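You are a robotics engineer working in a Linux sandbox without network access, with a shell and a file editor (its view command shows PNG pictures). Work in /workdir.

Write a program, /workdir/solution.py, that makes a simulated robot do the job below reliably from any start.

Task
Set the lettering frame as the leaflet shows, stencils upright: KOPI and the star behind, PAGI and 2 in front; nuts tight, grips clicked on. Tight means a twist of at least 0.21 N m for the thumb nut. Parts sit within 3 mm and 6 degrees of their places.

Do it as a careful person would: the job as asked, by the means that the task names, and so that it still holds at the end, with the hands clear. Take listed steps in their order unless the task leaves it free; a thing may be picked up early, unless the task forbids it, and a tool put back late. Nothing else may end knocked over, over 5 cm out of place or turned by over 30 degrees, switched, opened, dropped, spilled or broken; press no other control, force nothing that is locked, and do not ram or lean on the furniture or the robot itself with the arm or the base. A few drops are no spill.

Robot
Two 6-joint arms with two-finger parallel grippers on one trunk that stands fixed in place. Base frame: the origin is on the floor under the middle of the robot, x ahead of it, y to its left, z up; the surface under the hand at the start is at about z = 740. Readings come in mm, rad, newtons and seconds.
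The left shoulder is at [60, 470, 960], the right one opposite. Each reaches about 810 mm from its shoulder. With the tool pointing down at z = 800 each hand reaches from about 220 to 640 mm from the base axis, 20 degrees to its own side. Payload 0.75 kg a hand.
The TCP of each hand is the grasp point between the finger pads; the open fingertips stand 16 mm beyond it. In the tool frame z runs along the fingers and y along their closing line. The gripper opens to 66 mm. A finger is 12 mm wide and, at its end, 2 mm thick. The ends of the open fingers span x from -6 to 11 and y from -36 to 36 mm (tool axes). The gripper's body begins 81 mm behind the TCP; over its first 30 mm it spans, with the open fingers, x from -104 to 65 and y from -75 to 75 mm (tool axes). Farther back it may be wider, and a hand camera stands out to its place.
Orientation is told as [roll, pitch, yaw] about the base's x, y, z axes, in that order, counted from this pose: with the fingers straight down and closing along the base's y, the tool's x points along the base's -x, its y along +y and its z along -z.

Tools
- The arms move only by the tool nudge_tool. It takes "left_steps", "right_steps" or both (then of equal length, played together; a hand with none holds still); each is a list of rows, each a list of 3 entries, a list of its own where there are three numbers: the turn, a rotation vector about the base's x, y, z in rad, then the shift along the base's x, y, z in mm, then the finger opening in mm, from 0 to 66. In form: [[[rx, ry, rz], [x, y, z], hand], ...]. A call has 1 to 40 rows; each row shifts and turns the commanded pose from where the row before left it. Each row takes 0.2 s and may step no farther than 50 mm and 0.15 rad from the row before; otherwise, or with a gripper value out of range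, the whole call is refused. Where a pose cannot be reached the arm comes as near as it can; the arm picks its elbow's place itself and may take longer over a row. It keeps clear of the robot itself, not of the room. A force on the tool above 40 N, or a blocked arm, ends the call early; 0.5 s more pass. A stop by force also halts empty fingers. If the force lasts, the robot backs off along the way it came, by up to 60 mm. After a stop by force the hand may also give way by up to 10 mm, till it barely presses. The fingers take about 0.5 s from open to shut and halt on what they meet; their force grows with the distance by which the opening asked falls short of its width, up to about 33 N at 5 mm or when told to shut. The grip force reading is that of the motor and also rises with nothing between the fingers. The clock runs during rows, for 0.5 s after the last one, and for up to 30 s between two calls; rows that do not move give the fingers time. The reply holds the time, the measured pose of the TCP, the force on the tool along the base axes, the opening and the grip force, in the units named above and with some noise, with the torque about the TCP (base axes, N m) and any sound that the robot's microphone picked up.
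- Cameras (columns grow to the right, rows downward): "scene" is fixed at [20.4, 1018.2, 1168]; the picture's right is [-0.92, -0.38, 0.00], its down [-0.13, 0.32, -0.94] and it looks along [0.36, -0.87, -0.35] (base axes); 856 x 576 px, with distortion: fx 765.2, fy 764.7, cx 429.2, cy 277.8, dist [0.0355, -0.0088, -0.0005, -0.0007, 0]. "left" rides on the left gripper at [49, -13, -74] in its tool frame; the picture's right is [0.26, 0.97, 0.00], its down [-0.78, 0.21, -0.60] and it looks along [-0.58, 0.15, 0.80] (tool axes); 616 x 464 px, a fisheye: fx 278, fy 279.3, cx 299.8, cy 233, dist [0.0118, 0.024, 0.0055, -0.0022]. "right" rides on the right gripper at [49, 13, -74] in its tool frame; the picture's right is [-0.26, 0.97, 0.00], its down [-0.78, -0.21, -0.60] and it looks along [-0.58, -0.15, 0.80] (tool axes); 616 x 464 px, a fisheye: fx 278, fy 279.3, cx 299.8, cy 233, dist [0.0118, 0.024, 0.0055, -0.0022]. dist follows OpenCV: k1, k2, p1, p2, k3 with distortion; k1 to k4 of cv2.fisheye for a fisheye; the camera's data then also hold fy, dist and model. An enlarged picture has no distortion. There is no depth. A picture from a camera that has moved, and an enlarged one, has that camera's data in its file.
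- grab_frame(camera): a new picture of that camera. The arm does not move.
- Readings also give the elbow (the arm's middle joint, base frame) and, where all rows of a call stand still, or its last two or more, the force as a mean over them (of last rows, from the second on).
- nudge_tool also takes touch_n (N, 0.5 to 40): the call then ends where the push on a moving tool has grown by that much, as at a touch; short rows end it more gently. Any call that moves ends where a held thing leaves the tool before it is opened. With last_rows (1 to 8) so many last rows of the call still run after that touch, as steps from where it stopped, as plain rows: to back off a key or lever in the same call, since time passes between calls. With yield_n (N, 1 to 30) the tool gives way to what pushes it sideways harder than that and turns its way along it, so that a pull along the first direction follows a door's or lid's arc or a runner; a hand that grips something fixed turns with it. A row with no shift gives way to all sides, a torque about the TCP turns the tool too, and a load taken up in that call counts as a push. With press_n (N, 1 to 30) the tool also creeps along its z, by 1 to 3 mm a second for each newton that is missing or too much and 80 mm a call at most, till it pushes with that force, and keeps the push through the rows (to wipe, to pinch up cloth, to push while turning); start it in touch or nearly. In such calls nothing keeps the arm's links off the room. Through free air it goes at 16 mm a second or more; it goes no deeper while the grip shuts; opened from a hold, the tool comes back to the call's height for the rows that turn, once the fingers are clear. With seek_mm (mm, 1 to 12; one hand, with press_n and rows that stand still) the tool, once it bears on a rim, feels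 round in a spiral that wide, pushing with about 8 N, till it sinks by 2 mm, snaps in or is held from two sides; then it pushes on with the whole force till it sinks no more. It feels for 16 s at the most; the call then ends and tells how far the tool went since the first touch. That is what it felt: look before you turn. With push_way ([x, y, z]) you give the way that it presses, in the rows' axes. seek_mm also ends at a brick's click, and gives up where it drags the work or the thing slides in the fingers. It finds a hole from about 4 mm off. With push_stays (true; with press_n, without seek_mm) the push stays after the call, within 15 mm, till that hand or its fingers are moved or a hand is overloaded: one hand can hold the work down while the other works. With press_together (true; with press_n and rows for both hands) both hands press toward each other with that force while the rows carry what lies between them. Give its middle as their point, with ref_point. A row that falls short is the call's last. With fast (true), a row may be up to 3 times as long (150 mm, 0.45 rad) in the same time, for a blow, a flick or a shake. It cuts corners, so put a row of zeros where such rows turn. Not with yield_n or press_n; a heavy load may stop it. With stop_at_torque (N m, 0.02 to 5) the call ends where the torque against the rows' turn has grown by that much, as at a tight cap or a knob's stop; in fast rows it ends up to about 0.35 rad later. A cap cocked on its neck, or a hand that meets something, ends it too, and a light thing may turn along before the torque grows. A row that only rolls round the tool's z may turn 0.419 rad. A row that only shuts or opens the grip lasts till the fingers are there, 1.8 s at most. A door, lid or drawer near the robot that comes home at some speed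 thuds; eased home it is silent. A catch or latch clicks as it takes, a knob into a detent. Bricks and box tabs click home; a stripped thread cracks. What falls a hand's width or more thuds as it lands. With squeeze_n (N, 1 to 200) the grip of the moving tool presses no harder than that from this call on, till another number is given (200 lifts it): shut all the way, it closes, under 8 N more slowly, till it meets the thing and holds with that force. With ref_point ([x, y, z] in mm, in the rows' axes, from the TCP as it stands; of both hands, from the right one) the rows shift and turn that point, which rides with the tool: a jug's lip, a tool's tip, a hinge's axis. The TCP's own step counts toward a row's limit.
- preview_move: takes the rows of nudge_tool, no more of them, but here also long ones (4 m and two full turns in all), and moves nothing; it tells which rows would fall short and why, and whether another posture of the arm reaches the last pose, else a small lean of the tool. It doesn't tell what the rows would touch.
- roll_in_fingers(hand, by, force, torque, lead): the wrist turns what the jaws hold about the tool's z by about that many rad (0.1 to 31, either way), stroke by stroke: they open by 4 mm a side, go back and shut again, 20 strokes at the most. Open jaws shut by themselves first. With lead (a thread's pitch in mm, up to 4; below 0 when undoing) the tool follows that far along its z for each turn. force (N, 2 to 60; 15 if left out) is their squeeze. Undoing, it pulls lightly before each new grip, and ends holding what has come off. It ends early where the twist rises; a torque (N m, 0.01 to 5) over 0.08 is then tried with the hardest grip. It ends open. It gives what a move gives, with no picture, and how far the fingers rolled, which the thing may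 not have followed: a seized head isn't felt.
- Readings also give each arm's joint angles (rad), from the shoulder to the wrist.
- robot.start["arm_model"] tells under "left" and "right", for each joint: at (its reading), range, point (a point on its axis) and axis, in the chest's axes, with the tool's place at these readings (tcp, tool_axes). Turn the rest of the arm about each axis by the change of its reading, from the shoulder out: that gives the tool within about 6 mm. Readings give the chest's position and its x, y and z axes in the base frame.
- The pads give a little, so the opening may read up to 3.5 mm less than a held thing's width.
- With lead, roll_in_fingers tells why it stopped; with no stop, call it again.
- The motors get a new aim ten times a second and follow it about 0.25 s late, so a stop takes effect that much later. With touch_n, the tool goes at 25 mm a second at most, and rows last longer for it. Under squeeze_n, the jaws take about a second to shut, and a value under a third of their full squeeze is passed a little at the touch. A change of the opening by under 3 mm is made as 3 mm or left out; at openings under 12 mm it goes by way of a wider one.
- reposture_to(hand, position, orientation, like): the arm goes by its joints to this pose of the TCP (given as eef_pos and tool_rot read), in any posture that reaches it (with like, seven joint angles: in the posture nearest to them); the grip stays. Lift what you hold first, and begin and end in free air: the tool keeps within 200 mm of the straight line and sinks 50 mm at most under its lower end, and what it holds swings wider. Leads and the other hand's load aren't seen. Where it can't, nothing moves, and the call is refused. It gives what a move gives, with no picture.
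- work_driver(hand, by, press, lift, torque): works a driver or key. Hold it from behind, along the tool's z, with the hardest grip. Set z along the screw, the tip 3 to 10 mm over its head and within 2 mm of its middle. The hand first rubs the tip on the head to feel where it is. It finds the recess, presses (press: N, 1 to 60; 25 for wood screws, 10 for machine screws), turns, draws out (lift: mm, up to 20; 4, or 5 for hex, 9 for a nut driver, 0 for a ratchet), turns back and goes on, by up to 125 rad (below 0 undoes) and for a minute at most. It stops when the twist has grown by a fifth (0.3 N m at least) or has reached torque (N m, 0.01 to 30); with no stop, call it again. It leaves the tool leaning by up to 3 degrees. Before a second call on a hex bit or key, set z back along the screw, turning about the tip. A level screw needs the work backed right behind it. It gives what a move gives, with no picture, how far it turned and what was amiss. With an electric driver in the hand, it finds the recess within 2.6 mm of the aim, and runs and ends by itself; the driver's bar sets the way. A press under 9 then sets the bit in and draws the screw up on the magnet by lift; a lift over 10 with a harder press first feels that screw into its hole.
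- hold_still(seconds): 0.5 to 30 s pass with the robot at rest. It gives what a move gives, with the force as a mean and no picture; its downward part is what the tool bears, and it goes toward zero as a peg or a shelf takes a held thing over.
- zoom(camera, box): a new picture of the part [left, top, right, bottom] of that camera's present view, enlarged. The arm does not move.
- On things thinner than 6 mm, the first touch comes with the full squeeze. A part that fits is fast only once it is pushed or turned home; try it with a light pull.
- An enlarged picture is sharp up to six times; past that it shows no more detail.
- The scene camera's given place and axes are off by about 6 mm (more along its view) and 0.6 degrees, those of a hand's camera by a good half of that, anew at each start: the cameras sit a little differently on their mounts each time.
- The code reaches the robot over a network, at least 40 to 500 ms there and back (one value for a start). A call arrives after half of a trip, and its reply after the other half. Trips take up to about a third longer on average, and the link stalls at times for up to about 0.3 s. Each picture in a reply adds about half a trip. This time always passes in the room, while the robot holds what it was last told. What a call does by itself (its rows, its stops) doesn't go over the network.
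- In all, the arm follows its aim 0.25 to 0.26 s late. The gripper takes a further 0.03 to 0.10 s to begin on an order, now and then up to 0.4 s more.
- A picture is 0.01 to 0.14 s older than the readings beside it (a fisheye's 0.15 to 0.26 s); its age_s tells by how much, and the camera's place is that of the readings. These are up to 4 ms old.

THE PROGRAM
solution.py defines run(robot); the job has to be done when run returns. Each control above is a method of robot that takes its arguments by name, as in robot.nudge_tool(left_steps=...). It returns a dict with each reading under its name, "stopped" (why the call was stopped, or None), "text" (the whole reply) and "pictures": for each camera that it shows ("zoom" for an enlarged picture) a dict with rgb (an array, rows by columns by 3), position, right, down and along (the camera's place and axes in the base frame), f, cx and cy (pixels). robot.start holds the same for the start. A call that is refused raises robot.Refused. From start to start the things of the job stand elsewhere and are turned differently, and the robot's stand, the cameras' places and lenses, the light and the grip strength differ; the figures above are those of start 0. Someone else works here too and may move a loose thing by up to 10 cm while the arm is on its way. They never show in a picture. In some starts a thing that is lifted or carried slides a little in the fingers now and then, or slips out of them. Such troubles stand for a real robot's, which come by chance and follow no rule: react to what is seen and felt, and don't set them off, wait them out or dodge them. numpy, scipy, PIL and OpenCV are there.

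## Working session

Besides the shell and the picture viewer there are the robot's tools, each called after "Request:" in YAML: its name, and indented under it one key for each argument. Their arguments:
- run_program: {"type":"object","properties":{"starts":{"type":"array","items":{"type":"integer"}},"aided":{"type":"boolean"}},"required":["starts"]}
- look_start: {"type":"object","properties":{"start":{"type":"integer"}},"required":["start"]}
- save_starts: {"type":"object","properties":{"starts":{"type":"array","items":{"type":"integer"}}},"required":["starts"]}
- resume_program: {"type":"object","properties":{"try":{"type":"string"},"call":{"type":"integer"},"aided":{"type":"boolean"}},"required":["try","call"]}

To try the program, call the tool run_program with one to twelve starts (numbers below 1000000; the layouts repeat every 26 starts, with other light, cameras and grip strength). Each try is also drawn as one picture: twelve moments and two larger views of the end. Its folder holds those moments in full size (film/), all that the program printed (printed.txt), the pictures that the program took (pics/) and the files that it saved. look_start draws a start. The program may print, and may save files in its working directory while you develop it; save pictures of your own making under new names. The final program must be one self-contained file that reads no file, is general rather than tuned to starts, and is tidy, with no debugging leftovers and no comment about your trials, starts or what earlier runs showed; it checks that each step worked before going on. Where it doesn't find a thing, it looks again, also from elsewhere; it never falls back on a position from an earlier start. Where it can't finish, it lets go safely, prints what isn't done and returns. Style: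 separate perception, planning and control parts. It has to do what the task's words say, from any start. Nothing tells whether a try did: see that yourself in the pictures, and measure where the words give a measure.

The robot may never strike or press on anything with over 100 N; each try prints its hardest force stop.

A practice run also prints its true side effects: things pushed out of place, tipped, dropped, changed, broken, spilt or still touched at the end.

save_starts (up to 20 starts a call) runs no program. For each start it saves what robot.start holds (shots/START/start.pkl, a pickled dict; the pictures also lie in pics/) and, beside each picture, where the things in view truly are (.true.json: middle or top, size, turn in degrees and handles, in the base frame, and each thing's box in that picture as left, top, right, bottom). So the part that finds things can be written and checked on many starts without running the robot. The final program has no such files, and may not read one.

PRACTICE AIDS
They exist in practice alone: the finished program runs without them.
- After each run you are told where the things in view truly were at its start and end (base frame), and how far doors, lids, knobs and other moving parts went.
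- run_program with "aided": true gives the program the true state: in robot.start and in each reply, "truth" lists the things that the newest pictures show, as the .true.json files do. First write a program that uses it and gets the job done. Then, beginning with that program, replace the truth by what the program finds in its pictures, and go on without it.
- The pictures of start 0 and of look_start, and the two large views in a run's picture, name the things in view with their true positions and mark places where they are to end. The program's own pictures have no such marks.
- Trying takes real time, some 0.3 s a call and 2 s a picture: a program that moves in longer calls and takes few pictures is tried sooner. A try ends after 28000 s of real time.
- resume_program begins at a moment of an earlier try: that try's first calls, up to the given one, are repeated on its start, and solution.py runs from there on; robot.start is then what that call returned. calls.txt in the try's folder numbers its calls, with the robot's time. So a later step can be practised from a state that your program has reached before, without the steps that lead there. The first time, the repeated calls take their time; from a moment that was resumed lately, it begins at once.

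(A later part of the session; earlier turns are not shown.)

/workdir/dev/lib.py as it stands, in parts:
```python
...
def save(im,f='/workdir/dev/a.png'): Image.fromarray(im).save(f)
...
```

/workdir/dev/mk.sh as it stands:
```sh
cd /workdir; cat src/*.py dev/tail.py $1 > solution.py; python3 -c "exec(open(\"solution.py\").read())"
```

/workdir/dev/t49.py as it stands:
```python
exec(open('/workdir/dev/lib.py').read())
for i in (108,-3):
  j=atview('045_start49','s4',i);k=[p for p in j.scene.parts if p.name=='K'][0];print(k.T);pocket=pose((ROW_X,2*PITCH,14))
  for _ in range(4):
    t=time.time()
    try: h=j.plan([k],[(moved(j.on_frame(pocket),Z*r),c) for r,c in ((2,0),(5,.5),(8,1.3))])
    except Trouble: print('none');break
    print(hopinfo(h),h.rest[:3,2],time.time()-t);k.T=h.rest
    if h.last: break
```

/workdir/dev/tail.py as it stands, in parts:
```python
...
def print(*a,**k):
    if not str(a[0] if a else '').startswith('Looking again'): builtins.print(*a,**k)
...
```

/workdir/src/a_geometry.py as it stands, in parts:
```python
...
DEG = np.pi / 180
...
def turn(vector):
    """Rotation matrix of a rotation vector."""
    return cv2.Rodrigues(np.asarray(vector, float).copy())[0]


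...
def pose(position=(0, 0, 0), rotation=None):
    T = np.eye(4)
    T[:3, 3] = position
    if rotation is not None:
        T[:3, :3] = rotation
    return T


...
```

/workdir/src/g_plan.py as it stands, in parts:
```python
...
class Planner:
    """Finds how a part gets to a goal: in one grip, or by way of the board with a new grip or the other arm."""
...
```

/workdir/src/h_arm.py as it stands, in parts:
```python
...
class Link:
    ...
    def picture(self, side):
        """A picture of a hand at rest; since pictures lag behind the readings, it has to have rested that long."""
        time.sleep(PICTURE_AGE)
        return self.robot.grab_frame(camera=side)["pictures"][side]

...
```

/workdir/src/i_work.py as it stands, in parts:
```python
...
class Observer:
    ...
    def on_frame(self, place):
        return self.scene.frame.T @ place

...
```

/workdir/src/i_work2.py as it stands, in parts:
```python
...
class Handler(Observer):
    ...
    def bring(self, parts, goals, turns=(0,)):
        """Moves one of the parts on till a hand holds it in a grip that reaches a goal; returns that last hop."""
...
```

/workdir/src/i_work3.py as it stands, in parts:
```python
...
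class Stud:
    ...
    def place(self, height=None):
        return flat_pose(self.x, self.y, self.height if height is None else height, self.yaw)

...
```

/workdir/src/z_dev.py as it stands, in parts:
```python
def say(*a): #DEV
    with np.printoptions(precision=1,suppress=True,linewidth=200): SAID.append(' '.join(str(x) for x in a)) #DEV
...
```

```bash
cd /workdir && cat src/d_find.py
```

```text
# =====================================================================================
# Perception: finding things
# =====================================================================================

VIEW_PLAY = spread(0.7, 0.4 * DEG)


def level_grid(xs, ys, z, cell):
    """Points on a level; rows run along x, columns along y."""
    x, y = np.meshgrid(*(np.arange(first, last + 1e-6 * cell, cell) for first, last in (xs, ys)), indexing="ij")
    return np.dstack([x, y, np.full(x.shape, float(z))])


def seen_at(view, points, bodies=()):
    """How the picture looks at these points, and which of them it shows."""
    shown = view.visible(points.reshape(-1, 3), bodies).reshape(points.shape[:-1])
    return view.sample(view.looks, view.project(points)), shown


def detail(values, shown, reach):
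    """The values less their local mean; zero where nothing is shown."""
    weight = shown.astype(np.float32)
    mean = cv2.GaussianBlur(values * weight[..., None], (0, 0), reach)
    return (values - mean / (cv2.GaussianBlur(weight, (0, 0), reach)[..., None] + 1e-3)) * weight[..., None]


def best_places(scores, count, apart):
    """Indices of the highest peaks; the last two axes are places."""
    scores, found = scores.copy(), []
    for _ in range(count):
        index = np.unravel_index(scores.argmax(), scores.shape)
        found.append((scores[index], index))
        i, j = index[-2:]
        scores[..., max(i - apart, 0):i + apart + 1, max(j - apart, 0):j + apart + 1] = -np.inf
    return found


def flat_guesses(views, shape, level, xs, ys, yaws, count, contrast=0.5, cell=3.0):
    """Poses (x, y, yaw) at which a flat shape, seen from above on the board, best matches the pictures' hues."""
    grid = level_grid(xs, ys, level, cell)
    total, weight = np.zeros(grid.shape[:2] + (2,), np.float32), np.zeros(grid.shape[:2], np.float32)
    for view in views:
        looks, shown = seen_at(view, grid)
        total += np.clip(detail(looks[..., 1:], shown, 30 / cell), -contrast, contrast)
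        weight += shown
    hues = total / np.maximum(weight, 1)[..., None]
    half = cell * np.ceil(shape.radius / cell + 3)
    patch = level_grid((-half, half), (-half, half), 0, cell)
    scores = []
    for yaw in yaws:
        eye = Z * 1e4
        paint = cast([Body(shape, flat_pose(0, 0, 0, yaw))], eye, unit(patch.reshape(-1, 3) - eye))[1]
        model = LOOKS[np.where(paint == UNKNOWN, BOARD, paint), 1:].reshape(patch.shape[:2] + (2,))
        near = ndimage.binary_dilation((paint != UNKNOWN).reshape(patch.shape[:2]), iterations=int(15 / cell))
        model = np.clip(detail(model.astype(np.float32), near, 30 / cell), -0.5, 0.5)
        scores.append(sum(cv2.filter2D(hues[..., k], -1, model[..., k], borderType=cv2.BORDER_CONSTANT)
                          for k in range(2)) / (model ** 2).sum())
    return [np.r_[grid[i, j, :2], yaws[k]] for _, (k, i, j) in best_places(np.array(scores), count, int(30 / cell))]


def colour_cast(view, scene):
    """How the light and the camera shift the looks in this view, judged by the board."""
    points = apply(scene.bench.T, level_grid(BOARD_X, BOARD_Y, 0, 12)).reshape(-1, 3)
    looks, shown = seen_at(view, points, scene.bodies)
    weights = 1 / np.linalg.norm(points[shown] - view.at, axis=1) ** 2
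    if shown.sum() < 20:
        return np.zeros(3)
    return np.quantile(looks[shown], 0.5, axis=0, weights=weights, method="inverted_cdf") - LOOKS[BOARD]


def ramp(values, low, high):
    return np.clip((values - low) / (high - low), 0, 1)


def closed(image, radius):
    """The image with its dark spots up to this radius filled in."""
    disc = cv2.getStructuringElement(cv2.MORPH_ELLIPSE, (2 * int(radius) + 1,) * 2)
    return cv2.morphologyEx(image.astype(np.float32), cv2.MORPH_CLOSE, disc)


def telltale(shape, looks, shown, cell):
    """For looks on a level grid: how surely each shows the colour that marks this kind of part."""
    light, red_blue, red_green = np.moveaxis(looks, -1, 0)
    if shape is KNOB:
        return ramp(red_green, 0.42, 0.7)
    if shape is STENCIL:
        return ramp(-red_blue, 0.35, 0.6)
    around = closed(np.where(shown, light, 0), 26 / cell)
    return ramp(around - light, 0.15, 0.45) * ramp(np.abs(red_blue), 0.25, 0.12) * ramp(np.abs(red_green), 0.11, 0.05)


def hint_map(shape, views, scene, heights, cell=3.0):
    """Points just over the known surfaces, and how much the views tell of an unknown part at each."""
    grid = apply(scene.bench.T, level_grid((TABLE_EDGE - 25, BOARD_X[1] + 15), WORK_Y, 0, cell))
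    ground = heights(grid.reshape(-1, 3)).reshape(grid.shape[:2])
    grid[..., 2] = np.maximum(ground + {STENCIL: 3.3, NUT: 10, KNOB: 14}[shape], BOARD_Z)
    total, weight = np.zeros(grid.shape[:2]), np.full(grid.shape[:2], 0.15)
    for view in views:
        rays = unit(grid - view.at).reshape(-1, 3)
        depth, paint, owner = cast(scene.bodies + view.hand, view.at, rays)
        pixels = view.project(grid)
        explained = (paint == FINGER) | (paint == RED) | (paint == BLACK) | (paint == BLUE)
        shown = view.inside(pixels) & ~ndimage.binary_dilation(explained.reshape(grid.shape[:2]), iterations=2)
        worth = shown * (rays[:, 2] ** 2).reshape(shown.shape) * ramp(np.linalg.norm(grid - view.at, axis=-1), 520, 250)
        total += worth * telltale(shape, view.sample(view.looks, pixels) - colour_cast(view, scene), shown, cell)
        weight += worth
    return grid, total / weight


def axis_turns(rings, spins):
    """Rotations that tip z by each ring's angle toward so many headings, after each spin about z."""
    return [turn(Z * 2 * np.pi * k / count) @ turn(Y * tip * DEG) @ turn(Z * spin * DEG)
            for tip, count in rings for k in range(count) for spin in spins]


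# The ways in which a part may lie, the usual ones first.
POSTURES = {
    STENCIL: [axis_turns([(0, 1)], range(0, 180, 15)),
              axis_turns([(20, 6), (180, 1)], range(0, 180, 22)) + axis_turns([(90, 16)], (0, 90))],
    NUT: [axis_turns([(0, 1), (180, 1)], (0, 15, 30)),
          axis_turns([(22, 8), (50, 12), (130, 12), (158, 8)], (0, 22.5)) + axis_turns([(90, 16)], (0,))],
    KNOB: [axis_turns([(0, 1), (180, 1), (55, 12), (83, 16), (110, 12)], (0,))],
    PLATE: [axis_turns([(0, 1)], (0,))]}


def nearest_views(views, point, scene, count):
    """The views that show the surroundings of a point best; newer ones count for more."""
    ring = point + 16 * np.array([X, Y, -X, -Y, Z, 2 * X, 2 * Y, -2 * X, -2 * Y])
    worth = [view.visible(ring, scene.fixtures, 12).mean() ** 2 / norm(point - view.at) for view in views]
    order = np.argsort(worth)[::-1][:count]
    return [views[k] for k in order if worth[k] > 0.25 * worth[order[0]] and worth[k] > 0]


def lowest_gap(shape, T, heights):
    """How far a part at this pose floats over what is under it."""
    points = apply(T, PART_SKINS[shape])
    return float(np.sort(points[:, 2] - heights(points))[1])


def refit(body, views, scene, information, reaches=(7, 4, 2.5), behind=UNKNOWN, starts=0):
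    """Fits a body to the views, from its pose and, unless that fits very well, from so many others around it.

    Several views may turn a little against each other. Returns the best fit's merit from 0 to 1.
    """
    def fit_from(T):
        body.T, probes = T, [copy.copy(view) for view in views]
        things = [body] + probes[1:]
        outlines, _ = fit([(probe, body) for probe in probes], things, expected, held, scene.bodies, reaches,
                          limit=250, behind=behind)
        step = np.concatenate([gap(thing.T, T) for thing, T in zip(things, expected)])
        return merit_of(outlines, tolerance) - 0.001 * (step @ held @ step), body.T

    expected = [body.T] + [view.T for view in views[1:]]
    held = block_diag(information, *[VIEW_PLAY] * len(views[1:]))
    magnification = max(view.focal[0] / norm(view.at - apply(body.T, body.shape.middle)) for view in views)
    tolerance = 1.8 if body.shape is PLATE else np.clip(0.47 * magnification, 0.9, 2.5)
    fits = [fit_from(body.T)]
    if starts and fits[0][0] < 0.8:
        fits += map(fit_from, promising_poses(Body(body.shape, expected[0]), views, scene.bodies, information, behind, starts))
    merit, body.T = max(fits, key=lambda result: result[0])
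    return merit


def rim_centre(seed, views, cell=1.5):
    """The middle of the pale rim of a stencil near the seed, at the seed's level."""
    grid = level_grid((-66, 66), (-66, 66), 0, cell)
    ridges, weight = 0, 0.3
    for view in views:
        looks, shown = seen_at(view, seed + grid)
        pale = looks[..., 0] - np.abs(looks[..., 1] - np.median(looks[..., 1]) + 0.3)
        ridges, weight = ridges + shown * ramp(pale + closed(-pale, 5 / cell), 0.05, 0.3), weight + shown
    scores = 0
    for yaw in np.arange(0, 180, 10) * DEG:
        outside = (np.abs(grid[20:-20, 20:-20] @ turn(Z * yaw))[..., :2] - (23.75, 17.75)).max(-1)
        ring = (np.abs(outside) < 2.5).astype(np.float32)
        scores = np.maximum(scores, cv2.filter2D((ridges / weight).astype(np.float32), -1, ring / ring.sum()))
    scores *= np.linalg.norm(grid, axis=-1) < 32
    return seed + grid[np.unravel_index(scores.argmax(), scores.shape)]


def search_pose(shape, seed, views, scene, heights):
    """The likeliest pose of a part near the seed, and its merit from 0 to 1."""
    shifts = level_grid((-10, 10), (-10, 10), 0, 2.5).reshape(-1, 3)
    levels = np.unique(np.quantile(heights(seed + shifts * shape.radius / 12), (0.25, 0.85), method="nearest").round())
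    seeds = [rim_centre(np.r_[seed[:2], level + 16], views) if shape is STENCIL else seed for level in levels]
    best, merit = None, 0
    for group, rotations in enumerate(POSTURES[shape]):
        trials = []
        for rotation, (level, seed) in itertools.product(rotations, zip(levels, seeds)):
            body = Body(shape, pose((*seed[:2], level - (shape.corners @ rotation[2]).min()), rotation))
            outlines = [o for o in (Outline(view, body, scene.bodies, 50) for view in views) if len(o)]
            if outlines:
                scores = sum(edge_scores([o], o.view.project(apply(body.T, o.local) + shifts[:, None]), 3) * len(o)
                             for o in outlines) / (sum(map(len, outlines)) + 10)
                trials.append((scores.max(), moved(body.T, shifts[scores.argmax()])))
        for _, T in sorted(trials, key=lambda trial: -trial[0])[:12 if group or shape is KNOB else 4]:
            body = Body(shape, T)
            worth = refit(body, views, scene, spread(6, 20 * DEG), (6, 5, 4, 2.5))
            worth -= min(0.05 * max(abs(lowest_gap(shape, body.T, heights)) - 1.5, 0), 0.25)
            if worth > merit:
                best, merit = body, worth
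            if merit > 0.8:
                break
        if merit > 0.72:
            break
    return best, merit


def is_plausible(body, views, scene):
    """Whether a body is apart from the known parts; a nut, whose colour tells little, must show more than one edge."""
    core = body.at + 5 * np.array([X, Y, -X, -Y])
    outlines = [Outline(view, body, scene.bodies) for view in views]
    return (height_map(scene.parts)[map_cells(core)].max() < body.at[2]
            and all(norm(body.at - part.at) > 0.8 * body.shape.radius for part in scene.parts if part.shape is body.shape)
            and (body.shape is not NUT or any(len(o) > 10 and norm(o.normals.mean(0)) < 0.85 for o in outlines)))


def levelled(T):
    """The pose with its z axis turned upright."""
    axis = np.cross(T[:3, 2], Z)
    return moved(T, np.r_[0, 0, 0, unit(axis) * tilt_of(T)])


def grounded(body, view, heights):
    """The pose of a body that lies about on level ground, once it is moved along the line of sight to touch it."""
    T = levelled(body.T) if tilt_of(body.T) < 6 * DEG else body.T
    air, ray = lowest_gap(body.shape, T, heights), unit(body.at - view.at)
    if abs(air) > 5 or ray[2] > -0.4 or np.ptp(heights(apply(T, PART_SKINS[body.shape]))) > 1:
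        return body.T
    return moved(T, -ray * air / ray[2])


def find_parts(shape, count, views, scene, heights, cell=3.0):
    """Adds to the scene up to so many parts of this shape that the views show and the scene lacks."""
    grid, hints = hint_map(shape, views, scene, heights, cell)
    hints = cv2.GaussianBlur(hints, (0, 0), (10 if shape is STENCIL else 7) / cell)
    found = []
    for _ in range(count + 6):
        seed = grid[np.unravel_index(hints.argmax(), hints.shape)]
        if len(found) == count or hints.max() < (0.008 if shape is STENCIL else 0.25):
            break
        near = nearest_views(views, seed, scene, 4)
        body, merit = search_pose(shape, seed, near, scene, heights)
        LOGF.append((shape,seed,hints.max(),merit,body,near)) #DEV
        hints[np.linalg.norm((grid - seed)[..., :2], axis=-1) < 16] = 0
        on_frame = body and heights(body.at[None])[0] > BOARD_Z + 3
        if merit > (0.68 if on_frame and shape is not STENCIL else 0.56) and is_plausible(body, near, scene):
            body.T = grounded(body, near[0], heights)
            found.append(body)
            scene.parts.append(body)
            hints[np.linalg.norm((grid - body.at)[..., :2], axis=-1) < 1.1 * shape.radius] = 0
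    return found
LOGF=[] #DEV


def find_plate(views, scene, heights):
    """Adds the clamp plate to the scene if the views show it lying about flat, on the board or on the frame."""
    corners = apply(scene.bench.T, BENCH.solids[0].corners)
    xs, ys = np.c_[corners.min(0) - 60, corners.max(0) + 60][:2]
    shifts = level_grid((-12, 12), (-30, 30), 0, 2.0).reshape(-1, 3)
    best, most = [], 0.6
    for level in (13, PLATE_Z + 2, STUD_TOP + 3):
        guesses = [flat_pose(x, y, BOARD_Z + level, yaw) for x, y, yaw in
                   flat_guesses(views, PLATE, BOARD_Z + level + 4, xs, ys, np.arange(0, 180, 5) * DEG, 12, 0.08)]
        for T in [T for T in guesses if lowest_gap(PLATE, T, heights) > -3][:5]:
            plate, near = Body(PLATE, T), nearest_views(views, T[:3, 3], scene, 5)
            for _ in range(2):
                outlines = [o for o in (Outline(view, plate, scene.bodies, 150) for view in near) if len(o)]
                if sum(map(len, outlines)) > 100 and most < 0.75:
                    scores = sum(edge_scores([o], o.view.project(apply(plate.T, o.local + shifts[:, None])), 3) * len(o)
                                 for o in outlines)
                    plate.T = plate.T @ pose(shifts[scores.argmax()])
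                    merit = refit(plate, near, scene, spread((8, 8, 4), 3 * DEG), (9, 6, 4, 2.5))
                    LOGF.append((PLATE,merit,copy.copy(plate))) #DEV
                    if merit > most and lowest_gap(PLATE, plate.T, heights) > -5:
                        best, most = [copy.copy(plate)], merit
        if best:
            break
    scene.parts += best
    return best


def aligned_views(body, views, scene):
    """Copies of the best views of a body, each moved till the body's outline lies on its edges.

    If none fits, a body that has no name yet gets them as they are.
    """
    near, aligned = nearest_views(views, body.at, scene, 4), []
    for view in map(copy.copy, near):
        probe = Body(body.shape, body.T)
        with scene.without(body):
            merit = refit(probe, [view], scene, spread((3, 3, 1.5), 2 * DEG), starts=2)
        if merit > 0.55:
            view.T = body.T @ inverse(probe.T) @ view.T
            aligned.append(view)
    return aligned or ([] if body.name else near)


def floor_picture(body, views):
    """A stencil's floor as the views show it: 1 in the sign, 0 beside it; and how well each cell was seen."""
    points = apply(body.T, level_grid((18, -18), (13.5, -13.5), -5, -1.5))
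    total, weight = 0, np.full(points.shape[:2], 1e-6)
    for view in views:
        shown = ndimage.binary_erosion(view.visible(points.reshape(-1, 3), [Body(STENCIL_WALLS, body.T)])
                                       .reshape(weight.shape), border_value=1)
        if shown.sum() > 60:
            red = view.sample(view.colour, view.project(points))[..., 0]
            bright = np.maximum(ndimage.maximum_filter(red * shown, 5), 0.6 * np.quantile(red[shown], 0.92))
            worth = shown * (150 / norm(view.at - body.at)) ** 4 * (unit(view.at - body.at) @ body.T[:3, 2]) ** 2
            total, weight = total + worth * ramp(red / bright, 0.35, 0.85), weight + worth
    return total / weight, np.minimum(weight / 0.03, 1)


def sign_misfits(body, views):
    """How badly each of the signs fits a stencil, as its axes stand and turned half round."""
    picture, weight = floor_picture(body, views)
    nudges = list(itertools.product((-1, 0, 1), repeat=2))
    return np.array([[min((weight * (picture - np.roll(GLYPHS[sign][::way, ::way], nudge, (0, 1))) ** 2).sum()
                          for nudge in nudges) for way in (1, -1)] for sign in SIGNS])


def other_reading(stencil, view):
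    """The sign and the turn of its top, if a close view clearly shows others than an upright stencil is taken to have."""
    misfits = sign_misfits(stencil, [view])
    say('  sign',stencil.name,misfits[SIGNS.index(stencil.name)],SIGNS[misfits.min(1).argmin()],np.sort(misfits.ravel())[:3]) #DEV
    readings = {(SIGNS[sign], 0 if SIGNS[sign] in SYMMETRIC else way * np.pi)
                for sign, way in np.argwhere(misfits < 1.5 * misfits.min() + 5)}
    if stencil.T[2, 2] > 0.9 and len(readings) == 1 and (stencil.name, 0) not in readings:
        return readings.pop()
    return None


def name_stencils(spare_names, views, scene):
    """Deals out their own and the spare names to the loose stencils, and turns their x axes to the tops of the signs."""
    stencils = [part for part in scene.loose if part.shape is STENCIL]
    names = spare_names + [stencil.name for stencil in stencils if stencil.name]
    misfits = np.array([sign_misfits(s, aligned_views(s, views, scene)) for s in stencils])
    misfits = misfits[:, [SIGNS.index(name) for name in names]]
    misfits[..., 0] -= [[12 * (stencil.name == name) for name in names] for stencil in stencils]
    for row, column in zip(*linear_sum_assignment(misfits.min(2))):
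        stencil, name, way = stencils[row], names[column], misfits[row, column].argmin()
        if name in SYMMETRIC:
            way = stencil.name != name and stencil.T[0, 0] < 0
        stencil.name, stencil.T = name, stencil.T @ flat_pose(0, 0, 0, way * np.pi)
```

```bash
cd /workdir && grep -n "K" runs/045_start49/said.txt | sed -n 1,20p | cut -c1-220; cat dev/track.py; sed -n 75,112p runs/045_start49/said.txt | cut -c1-200
```

```text
1:  found [('*', [612, -250, 760], 0), ('I', [514, -98, 760], 0), ('I', [431, -170, 760], 0), ('P', [330, -104, 760], 0), ('7', [514, -242, 760], 0), ('2', [348, -169, 760], 0), ('G', [597, -170, 760], 0), ('K', [514, -1
6:CHECKPOINT s1 t 57.1
9:CHECKPOINT s2 t 57.1
74:pick K [ 513.9 -169.9  760. ] right 40.0 [0 0 0] skew 0 cost 7.1 last False t 279.4
77:  sign K [ 4.8 90. ] K [ 4.8 59.1 60.7]
83:pick K [362.3 -17.1 759.7] left 52.0 [90 -8  0] skew 0 cost 3.4 last True t 310.9
85:  sign K [ 3.6 90.1] K [ 3.6 57.6 59.6]
92:  sign K [ 7.9 93.4] K [ 7.9 60.5 66.3]
93:  seated K 0.87 [-0.2 -0.4 -0.3] [-1.1 -0.   0.5] slide [0.2 0.  0.1] view 40
95:CHECKPOINT s3 t 340.7
179:CHECKPOINT s4 t 622.2
188:  review K [50, 60]
201:  found [] of ['K']
202:  found [] of ['K']
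203:  found [] of ['K']
204:  found [] of ['K']
205:  found [('K', [544, 236, 784], 109)] of ['K']
238:    try: main(j);print('OK',end=' ')
exec(open('/workdir/dev/lib.py').read())
run=sys.argv[1];p=np.array(eval(sys.argv[2]),float);a,b=int(sys.argv[3]),int(sys.argv[4]);rad=float(sys.argv[5]) if len(sys.argv)>5 else 55
L,P=runviews(run);ims=[]
for i in range(a,min(b,len(L['V']))):
    v,sc=getview(L,P,i)
    if not v.visible(p[None],[])[0]: continue
    c=v.project(p);r=max(int(rad*278/norm(v.at-p)),20)
    im=cv2.getRectSubPix(v.rgb,(2*r,2*r),tuple(map(float,c)));im=cv2.resize(im,(220,220),interpolation=cv2.INTER_CUBIC)
    cv2.putText(im,'%d %s t%.0f'%(i,v.side[0],v.d['t']),(3,14),0,.5,(255,255,0));ims.append(im)
save(tile(ims[:40],8))
  [35] right NOT PLACED 1.0 28 0 [ 0.1  0.  -0.1] [ 0.  0. -0.]
  seen 0.88 [ 0.  -0.1  0. ] view 35
  sign K [ 4.8 90. ] K [ 4.8 59.1 60.7]
  miss [-0.7  0.3  0.1] opening 38.9 grip force 32.9
  lifted [ 0.1  1.1 26. ]
  grip 0.75 [-0.   0.1 -0.2] [-0.2 -0.  -0.1] view 36 True 0.89 75 [ 0. -0.  0.]
  place [361. -16. 760.] [0 0 0] hover miss [ 0.8 -0.3 -0.9] end miss [ 0.9 -0.8  0. ] [0.7 1.8 2.6]
  lies 0.88 [ 1.3 -1.1 -0.3]
pick K [362.3 -17.1 759.7] left 52.0 [90 -8  0] skew 0 cost 3.4 last True t 310.9
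  seen 0.87 [-0.2 -0.6 -0.2] view 38
  sign K [ 3.6 90.1] K [ 3.6 57.6 59.6]
  miss [-0.7  1.1  0.5] opening 50.8 grip force 33.4
  lifted [-1.2 -0.8 26.5]
  grip 0.74 [ 0.7 -0.   0.2] [0.5 0.4 0.2] view 39 True 1.0 130 [-0.1 -0.1 -0.3]
  place [541.  241.1 768. ] [90 -7  0] hover miss [ 0.2  0.5 -0.7] end miss [0.7 0.5 1.5] [-7.3  4.5  4.5]
  place [541.  241.1 768. ] [90 -7  0] hover miss [ 0.2  0.5 -0.7] end miss [0.8 0.4 1.5] [-2.2  1.1  6.4]
  place [541.  241.1 768. ] [90 -7  0] hover miss [ 0.2  0.5 -0.7] end miss [-0.7 -0.5  0.3] [ 1.2 -0.3  2.2]
  sign K [ 7.9 93.4] K [ 7.9 60.5 66.3]
  seated K 0.87 [-0.2 -0.4 -0.3] [-1.1 -0.   0.5] slide [0.2 0.  0.1] view 40
DONE the back row
CHECKPOINT s3 t 340.7
pick 2 [ 347.9 -169.5  760. ] left 52.0 [ 90 -37   0] skew 0 cost 5.6 last True t 340.7
  [41] left NOT PLACED 1.0 30 0 [ 0.1 -0.1  0.1] [-0. -0. -0.]
  seen 0.87 [-0.2 -0.5 -0.2] view 41
  sign 2 [  4.8 124.2] 2 [ 4.8 79.5 88.2]
  miss [-0.5 -0.1 -0.3] opening 50.8 grip force 33.2
  lifted [-1.1 -0.4 23.7]
  grip 0.86 [ 0.5 -0.   1. ] [ 0.  -0.3 -0. ] view 42 True 1.0 136 [ 0.1 -0.  -0. ]
  place [463.3  63.2 768. ] [ 90 -38   0] hover miss [ 0.1  0.7 -1.7] end miss [ 0.2 -0.6 -0.1] [-5.1  4.4  2.6]
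  sign 2 [  6.4 120.1] 2 [ 6.4 81.1 85. ]
  seated 2 0.86 [ 0.1 -0.8 -1.1] [ 0.  -0.2  0.1] slide [0.3 0.  0.1] view 43
pick I [514.  -97.8 760. ] right 52.0 [-90 -15   0] skew 0 cost 7.0 last False t 364.8
  seen 0.87 [-0.5 -0.3  0. ] view 44
  sign I [3.2 3.2] I [ 3.2  3.2 89.9]
  miss [-1.4 -0.  -0.3] opening 50.8 grip force 33.4
  lifted [-0.6  1.  25.7]
  grip 0.87 [-0.6  0.1  5. ] [-0.3 -0.1 -0. ] view 45 True 0.99 93 [ 0.2 -0.   0. ]
  place [361. -16. 760.] [158 -15   0] hover miss [-0.1 -0.7 -1.5] end miss [ 0.3 -0.7  0. ] [-4.2 -6.7  2.3]
```

```bash
cd /workdir && python3 dev/track.py 045_start49 541,241,770 39 85 55 && ls runs/045_start49/film | head -20
```

```text
00_0s.png
01_41s.png
02_76s.png
03_113s.png
04_165s.png
05_243s.png
06_302s.png
07_425s.png
08_594s.png
09_823s.png
10_924s.png
11_1063s.png
```

View /workdir/dev/a.png

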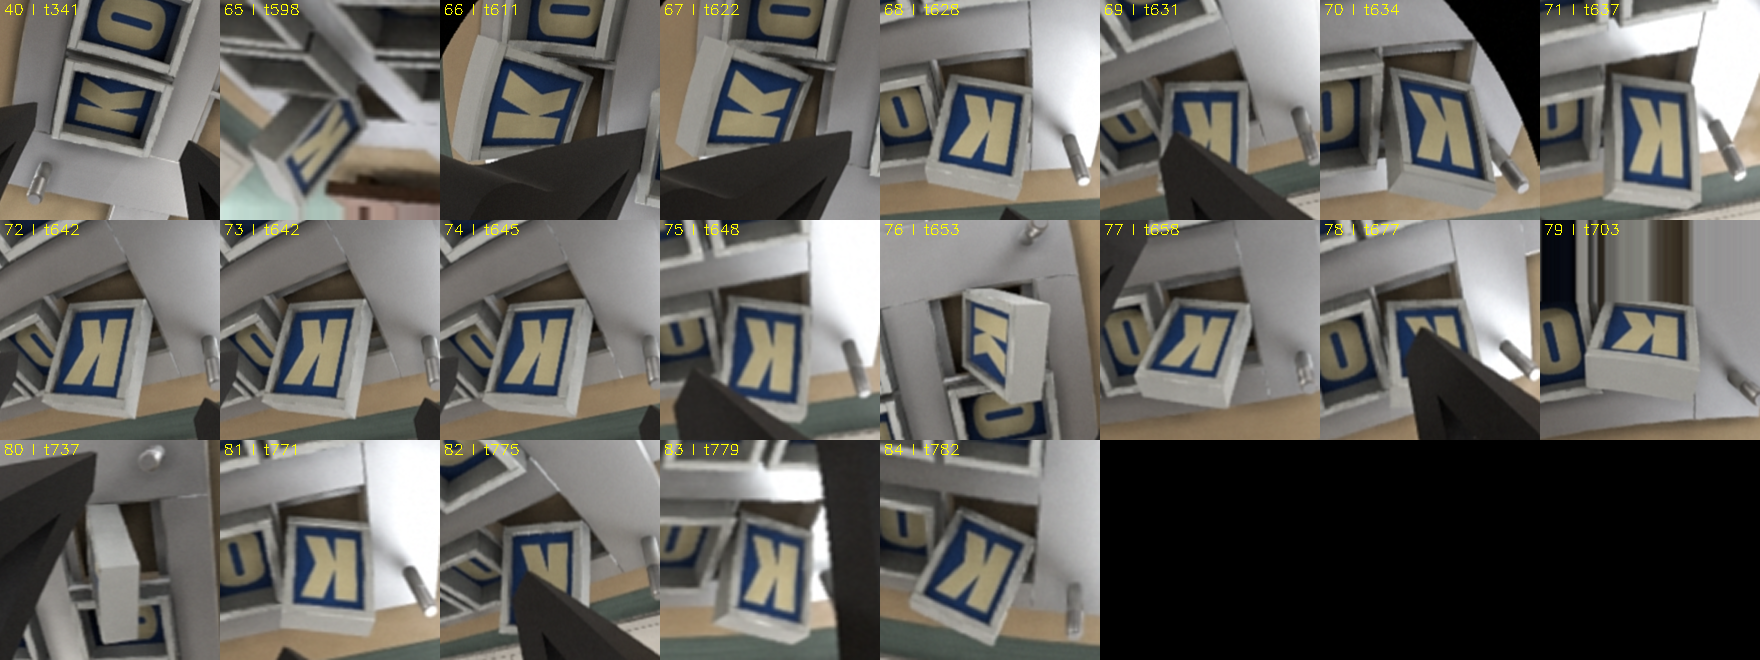

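```bash
cd /workdir && python3 -c "
from PIL import Image
ims=[Image.open('runs/045_start49/film/'+n) for n in ('07_425s.png','08_594s.png')]
print(ims[0].size)
w,h=ims[0].size
o=Image.new('RGB',(2*w,h))
for i,m in enumerate(ims): o.paste(m,(i*w,0))
o.save('dev/a.png')"; sed -n 112,179p runs/045_start49/said.txt | grep -E "^pick|place" | cut -c1-170
```

```text
(640, 400)
  place [361. -16. 760.] [158 -15   0] hover miss [-0.1 -0.7 -1.5] end miss [ 0.3 -0.7  0. ] [-4.2 -6.7  2.3]
pick I [361.  -16.2 760.1] left 52.0 [157   0   0] skew 0 cost 3.4 last True t 396.2
  place [463.1 107.7 768. ] [-89   1   0] hover miss [-0.2 -0.1 -0.7] end miss [ 1.2 -1.   2.2] [-4.5  3.5  3.7]
  place [463.1 107.7 768. ] [-89   1   0] hover miss [-0.2 -0.1 -0.7] end miss [-0.7  0.5 -0.9] [ 3.4 -3.9  4.3]
pick G [ 597.  -170.2  760. ] right 40.0 [180 -15   0] skew 0 cost 7.4 last False t 433.5
  place [361. -16. 760.] [-180  -15   -1] hover miss [-0.  -0.  -0.3] end miss [ 1.2 -0.2 -0.1] [0.3 1.1 4.9]
pick G [361.8 -15.8 759.7] left 52.0 [90 -7  0] skew 0 cost 3.4 last True t 465.8
  place [462.9 152.  768. ] [90 -7  0] hover miss [ 0.3 -0.6  0.4] end miss [ 2.1 -1.1  2.8] [-1.9  0.4  6. ]
  place [462.9 152.  768. ] [90 -7  1] hover miss [ 0.3 -0.6  0.4] end miss [-0.4  0.6  0.1] [ 3.8 -3.5  0.9]
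pick A [ 430.7 -242.   760. ] right 40.0 [0 0 0] skew 0 cost 7.0 last False t 496.6
  place [361. -16. 760.] [0 0 0] hover miss [-0.7 -0.  -0.6] end miss [-0.4 -1.1  0. ] [-5.3 -7.9  3.9]
pick A [360.7 -17.2 759.9] left 52.0 [90 -8  0] skew 0 cost 3.4 last True t 526.0
  place [463.2 196.5 768. ] [89 -7  0] hover miss [ 0.2 -0.1 -1.5] end miss [ 1.1 -0.1  2. ] [-4.1  3.1  5.1]
  place [463.2 196.5 768. ] [89 -8  0] hover miss [ 0.2 -0.1 -1.5] end miss [ 1.1 -0.2  2. ] [-1.2  0.8  5.7]
  place [463.2 196.5 768. ] [90 -7  1] hover miss [ 0.2 -0.1 -1.5] end miss [-0.5  0.4  0.7] [ 2.2 -1.7  3.9]
pick P [597.  -98.2 760. ] right 40.0 [-180  -23    0] skew 0 cost 8.2 last False t 553.6
  place [361. -16. 760.] [158 -22  -1] hover miss [1.1 0.5 0.6] end miss [ 1.1 -1.4  0.1] [-0.4  1.3  1.9]
pick P [362.1 -17.1 760. ] left 52.0 [67 -7  0] skew 0 cost 3.4 last True t 586.9
  place [463.4 240.9 768. ] [90 -7  0] hover miss [-0.6 -0.1  1.1] end miss [-0.8  0.3 -1. ] [1.  0.4 2.1]
```

View /workdir/dev/a.png

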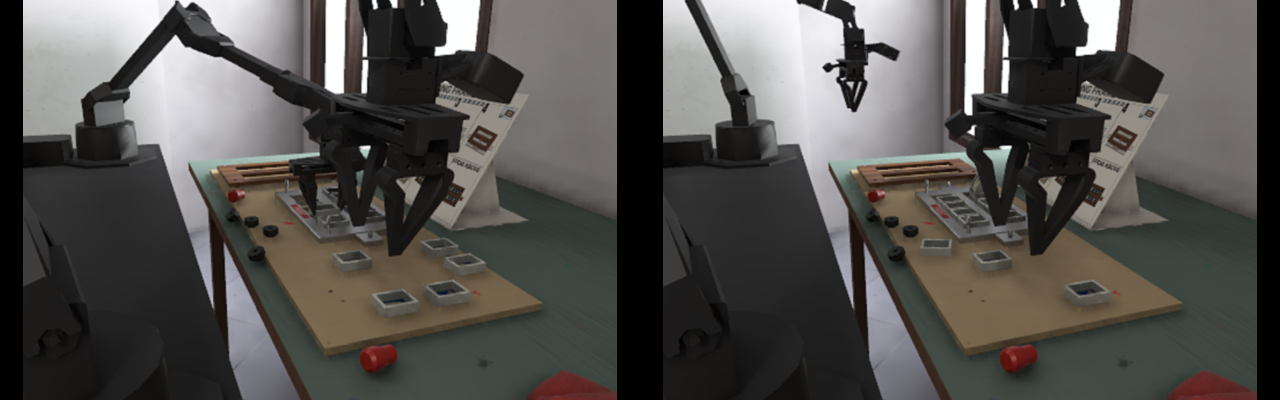

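```bash
cd /workdir && python3 dev/t49.py 2>&1 | head -20
```

```text
[[ -0.3    0.15   0.94 543.94]
 [  0.26   0.96  -0.07 236.38]
 [ -0.92   0.23  -0.33 783.91]
 [  0.     0.     0.     1.  ]]
left w40 pick [-9  3 13] place [-135   22    0] at [360. 214. 778.] last False cost 15.6 [-0.71 -0.71  0.  ] 4.142461061477661
left w40 pick [-135  -52    0] place [23 38  0] at [360. 214. 760.] last False cost 8.6 [-0. -0.  1.] 2.2165799140930176
left w52 pick [-68   0   0] place [-90   0   0] at [541. 241. 768.] last True cost 3.2 [0. 0. 1.] 0.4006187915802002
[[ -0.31   0.2    0.93 542.6 ]
 [  0.25   0.96  -0.12 236.03]
 [ -0.92   0.2   -0.34 784.21]
 [  0.     0.     0.     1.  ]]
left w40 pick [-12   2  11] place [-135   22    0] at [360. 121. 778.] last False cost 15.6 [-0.71 -0.71  0.  ] 2.9906373023986816
left w40 pick [-135  -52    0] place [ 0 38  0] at [360. 121. 760.] last False cost 8.7 [-0.  0.  1.] 2.336369514465332
left w52 pick [90  0  0] place [90  0  0] at [541. 240. 768.] last True cost 3.2 [0. 0. 1.] 0.42133331298828125
```

```bash
cd /workdir && cat > dev/exp19.py <<'E'
RESUME='/workdir/runs/045_start49/s4.ckpt'; FROM=4; UNTIL=5
_main=main
def main(j):
    k=[p for p in j.scene.parts if p.name=='K'][0];pocket=j.scene.fitted.pop(k)
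    old=Planner.stops
    def stops(s,g,c):
        T=s.part.T;s.part.T=T@pose((0,0,0),turn(X*np.pi))
        try: return old(s,g,c)
        finally: s.part.T=T
    Planner.stops=stops
    goal=pose((*j.on_frame(pocket)[:2,3]+(2,0),787),turn(Y*100*DEG))
    hop=j.bring([k],[(goal,0)])
    j.place(j.arms[hop.side],lambda:goal,3)
    Planner.stops=old
    k.T=j.on_frame(pocket);j.scene.fitted[k]=pocket
    j.picture(j.busy);say('STAGED',j.link.readings['time'])
    _main(j)
E
sh dev/mk.sh dev/exp19.py
```

```text
(no output)
```

Request:
resume_program:
  try: "045_start49"
  call: 327

```text
start 49: the program ran to its end; ended at 852 s after 124 calls; force stops 0; side effects: none; picture: runs/048_start49/film.png
truly, at the start (base frame, mm): letter k stencil middle [513.0, -162.0, 760.0], turned -90.0 degrees; letter o stencil middle [347.0, -234.0, 760.0], turned -90.0 degrees; letter p stencil middle [596.0, -90.0, 760.0], turned -90.0 degrees; letter i stencil middle [430.0, -162.0, 760.0], turned -90.0 degrees; star stencil middle [611.0, -241.0, 760.0], turned -106.0 degrees; letter p stencil middle [329.0, -97.0, 760.0], turned -136.0 degrees; letter a stencil middle [430.0, -234.0, 760.0], turned -90.0 degrees; letter g stencil middle [596.0, -162.0, 760.0], turned -90.0 degrees; letter i stencil middle [513.0, -90.0, 760.0], turned -90.0 degrees; number two stencil middle [347.0, -162.0, 760.0], turned -90.0 degrees; clamp plate middle [471.0, 485.0, 765.0], turned 0.0 degrees; thumb nut middle [294.0, 210.0, 752.0], turned -103.0 degrees; thumb nut middle [316.0, 137.0, 760.0], turned 57.0 degrees; thumb nut middle [338.0, 77.0, 760.0], turned -115.0 degrees; thumb nut middle [295.0, 4.0, 751.0], turned -179.0 degrees; lifting grip middle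 [321.0, 307.0, 765.0], turned -21.0 degrees
truly, at the end (base frame, mm): letter k stencil middle [539.0, 249.0, 766.0], turned -90.0 degrees; letter o stencil middle [540.0, 204.0, 766.0], turned -90.0 degrees; letter p stencil middle [461.0, 250.0, 766.0], turned -90.0 degrees; letter i stencil middle [540.0, 116.0, 766.0], turned -90.0 degrees; star stencil middle [539.0, 72.0, 766.0], turned -90.0 degrees; letter p stencil middle [540.0, 160.0, 766.0], turned -90.0 degrees; letter a stencil middle [461.0, 205.0, 766.0], turned -90.0 degrees; letter g stencil middle [462.0, 160.0, 766.0], turned -90.0 degrees; letter i stencil middle [461.0, 115.0, 766.0], turned -90.0 degrees; number two stencil middle [462.0, 71.0, 766.0], turned -90.0 degrees; clamp plate middle [500.0, 159.0, 779.0], turned 90.0 degrees; thumb nut middle [294.0, 210.0, 752.0], turned -103.0 degrees; thumb nut middle [316.0, 137.0, 760.0], turned 57.0 degrees; thumb nut middle [338.0, 77.0, 760.0], turned -115.0 degrees; thumb nut middle [295.0, 4.0, 751.0], turned -180.0 degrees; lifting grip middle [321.0, 307.0, 765.0], turned -21.0 degrees
OK troubles 1 bugs 0 MB 397
```

```bash
cd /workdir && grep -v "review\|^      " runs/048_start49/said.txt | cut -c1-200
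```

```text
pick K [541.4 240.2 766. ] left 52.0 [-90  -7   0] skew 0 cost 15.0 last False t 625.5
  seen 0.79 [-0.9  0.7  0.1] view 0
  sign K [38.  96.3] K [38.  61.  78.4]
  miss [-0.3 -0.4  0.6] opening 50.8 grip force 32.9
  lifted [ 1.5 -0.5 25.3]
  grip 0.81 [-0.6  0.   6.2] [0.5 0.4 0.1] view 1 True 0.98 116 [0.1 0.1 0. ]
  place [360. 214. 760.] [-67  -7   1] hover miss [-0.  -0.8 -0.7] end miss [ 1.1 -1.1  0.2] [ 2.1 -1.1  4. ]
  lies 0.82 [ 1.3 -1.5 -0.1]
pick K [361.3 212.5 759.9] left 40.0 [23 38  0] skew 0 cost 10.4 last False t 653.7
  seen 0.82 [-0.5 -0.4  0.3] view 3
  sign K [ 6.7 68.4] K [ 6.7 39.3 47.5]
  miss [-1.  -0.5 -1.8] opening 38.9 grip force 33.4
  lifted [ 1.6 -2.3 27.2]
  grip 0.54 [-1.  -0.1  3.8] [ 0.4 -2.5  0. ] view 4 True 0.99 153 [ 0.5  0.  -0. ]
  place [360. 214. 778.] [-136  -55    0] hover miss [-0.1  0.4 -0.4] end miss [0.7 0.  1.3] [-3.7  6.4  7.1]
  place [360. 214. 778.] [-136  -55    0] hover miss [-0.1  0.4 -0.4] end miss [ 0.7 -0.3  1.3] [-0.9  5.7  7. ]
  place [360. 214. 778.] [-135  -55    0] hover miss [-0.1  0.4 -0.4] end miss [ 0.7 -0.3  1.3] [-1.   2.3  6.1]
  place [360. 214. 778.] [-136  -55    0] hover miss [-0.1  0.4 -0.4] end miss [ 0.4 -0.4  1.3] [ 3.  -4.9  5.4]
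  place [360. 214. 778.] [-136  -55    0] hover miss [-0.1  0.4 -0.4] end miss [ 0.3 -0.3  1.3] [ 3.6 -5.3  3. ]
  lies 0.65 [ 1.  -0.1  0.9]
pick K [361.  213.9 778.9] left 40.0 [-136    8    0] skew 0 cost 3.0 last True t 687.7
  seen 0.62 [-1.1 -0.6  0.5] view 6
  sign K [ 54.9 133.3] K [54.9 88.5 92.5]
  miss [ 0.8 -0.3 -1.4] opening 38.9 grip force 33.2
  lifted [-0.2  0.2 25.3]
  grip 0.74 [-0.3  0.2  0.5] [-0.3 -0.4  0.2] view 7 True 1.0 49 [ 0.3 -0.  -0. ]
  place [543.4 240.2 787. ] [ 0 -3 -1] hover miss [ 0.4 -0.8  1. ] end miss [-0.1 -0.2  3.7] [-1.3  0.6  7.9]
STAGED 712.3
TROUBLE set_stencil the part is not where it was put t 732.6
  found [('K', [523, 242, 769], 21)] of ['K']
pick K [522.8 241.7 769. ] left 40.0 [  0 -14  -1] skew 0 cost 5.4 last True t 745.0
  seen 0.74 [-0.3 -0.4 -0. ] view 19
  sign K [ 5.4 72.8] K [ 5.4 47.  53. ]
  miss [0.1 0.3 0.8] opening 39.1 grip force 32.8
  lifted [ 0.5 -0.3 25.4]
  grip 0.71 [-0.4  0.1  1.2] [ 0.8 -1.9  0.9] view 20 True 1.0 48 [-0.1 -0.1 -0.2]
  place [540.8 240.7 774. ] [1 6 1] hover miss [-0.2  0.5 -1.4] end miss [ 1.2 -1.8  1. ] [ 1.6 -0.8  1.3]
  place [540.8 240.7 774. ] [1 5 1] hover miss [-0.2  0.5 -1.4] end miss [-2.9 -0.  -2.7] [ 6.  -2.8 -1.6]
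  place [540.8 240.7 774. ] [1 6 1] hover miss [-0.2  0.5 -1.4] end miss [ 0.4  0.4 -0. ] [-6.   2.4  0. ]
  sign K [ 6.7 74.3] K [ 6.7 55.9 56.6]
  seated K 0.8 [-0.2  0.4 -0.7] [-0.  -0.2 -0.4] slide [-0.2 -0.1  0.1] view 21
  sign I [2.7 2.7] I [ 2.7  2.7 89.1]
  seated I 0.83 [ 0.2 -1.7  3.1] [-8.6  0.2  2.8] slide [-0.5 -0.2  0.1] view 23
pick I [462.8 105.6 769.1] left 52.0 [93 -1  0] skew 0 cost 3.5 last True t 779.0
  seen 0.86 [ 0.5 -0.4  0.1] view 24
  sign I [2.7 2.7] I [ 2.7  2.7 82.2]
  miss [-1.5  0.2 -2.3] opening 50.8 grip force 32.6
  lifted [ 0.5 -0.4 24.5]
  grip 0.81 [-0.4  0.1  0. ] [ 0.1 -0.1  0.2] view 25 True 0.98 90 [-0.  -0.1  0.1]
  place [462.8 107.5 768. ] [90  7  0] hover miss [ 0.7 -0.2 -0.1] end miss [ 0.6 -0.4  2.2] [ 1.5 -1.9  3. ]
  place [462.8 107.5 768. ] [90  7  0] hover miss [ 0.7 -0.2 -0.1] end miss [-0.6  0.  -0.6] [ 4.6 -4.   5.4]
  sign I [2.7 2.7] I [ 2.7  2.7 89.3]
  seated I 0.88 [-0.6 -0.4  0.2] [-0.1 -0.7 -0.1] slide [-0.1  0.   0. ] view 26
pick plate [472.1 477.  765. ] left 33 [ 0 -8  0] skew 0 cost 3.2 last True t 808.0
  seen 0.76 [-0.3 -0.1  0.2] view 27
  miss [-0.1 -0.2 -0.7] opening 32.4 grip force 33.2
  lifted [-0.3 -0.4 24.5]
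  grip 0.88 [-0.6  0.   0.1] [ 0.1 -0.   0.1] view 28 True 1.0 36 [ 0.   0.  -0.1]
  grip 0.9 [ 0.3 -0.1 -0. ] [-0.  -0.   0.1] view 29 True 0.97 35 [-0. -0. -0.]
  hover 0.1 [-0.2  0.3 -0.7  0.3  0.1  0.2]
  down1 [-0.6  0.5 13.7  0.1 -0.   0. ] [ 0.2 -0.2  0.3]
  down2 [-0.5 -0.3  0.3 -0.1 -0.1 -0.1] [-0.6  1.5  5.6]
  [30] left NOT PLACED 1.0 29 0 [ 0.1 -0.   0. ] [-0. -0. -0.]
  seated plate 0.86 [-0.6 -1.1  0.4] [-0.   0.2 -0.1] slide [-0.  -0.   0.1] view 31
DONE the clamp plate
CHECKPOINT s5 t 847.2
```

```bash
cd /workdir && grep -A1 "review" runs/048_start49/said.txt | head -24; python3 dev/track.py 048_start49 463,107,770 0 30 60
```

```text
  review * [73, 75]
      0.84 [-0.3  0.3 -0.2  0.2  0.2  0. ] True
  review I [92, 82]
      0.89 [0.2 1.3 0.3 0.7 0.3 0.2] True
  review P [62, 86]
      0.82 [ 0.5  0.8  0.1  0.   0.3 -0. ] True
  review O [82, 90]
      0.8 [0.5 0.1 0.3 0.3 0.3 0. ] True
  review 2 [77, 62]
      0.72 [ 0.5 -1.2  0.   1.7 -0.1  1.1] True
  review I [91, 81]
      0.86 [ 0.8 -2.   2.3 -8.8 -0.2  2.9] False
  review G [65, 90]
      0.8 [ 0.6  0.2 -0.5 -0.3  0.1 -0.2] True
  review A [80, 91]
      0.82 [-0.7  0.9  0.2 -0.2  0.3  0. ] True
  review P [82, 56]
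      0.84 [-0.3  0.9 -0.1  0.3  0.2  0.2] True
  review K [50, 64]
      0.32 [0. 0. 0. 0. 0. 0.] False
```

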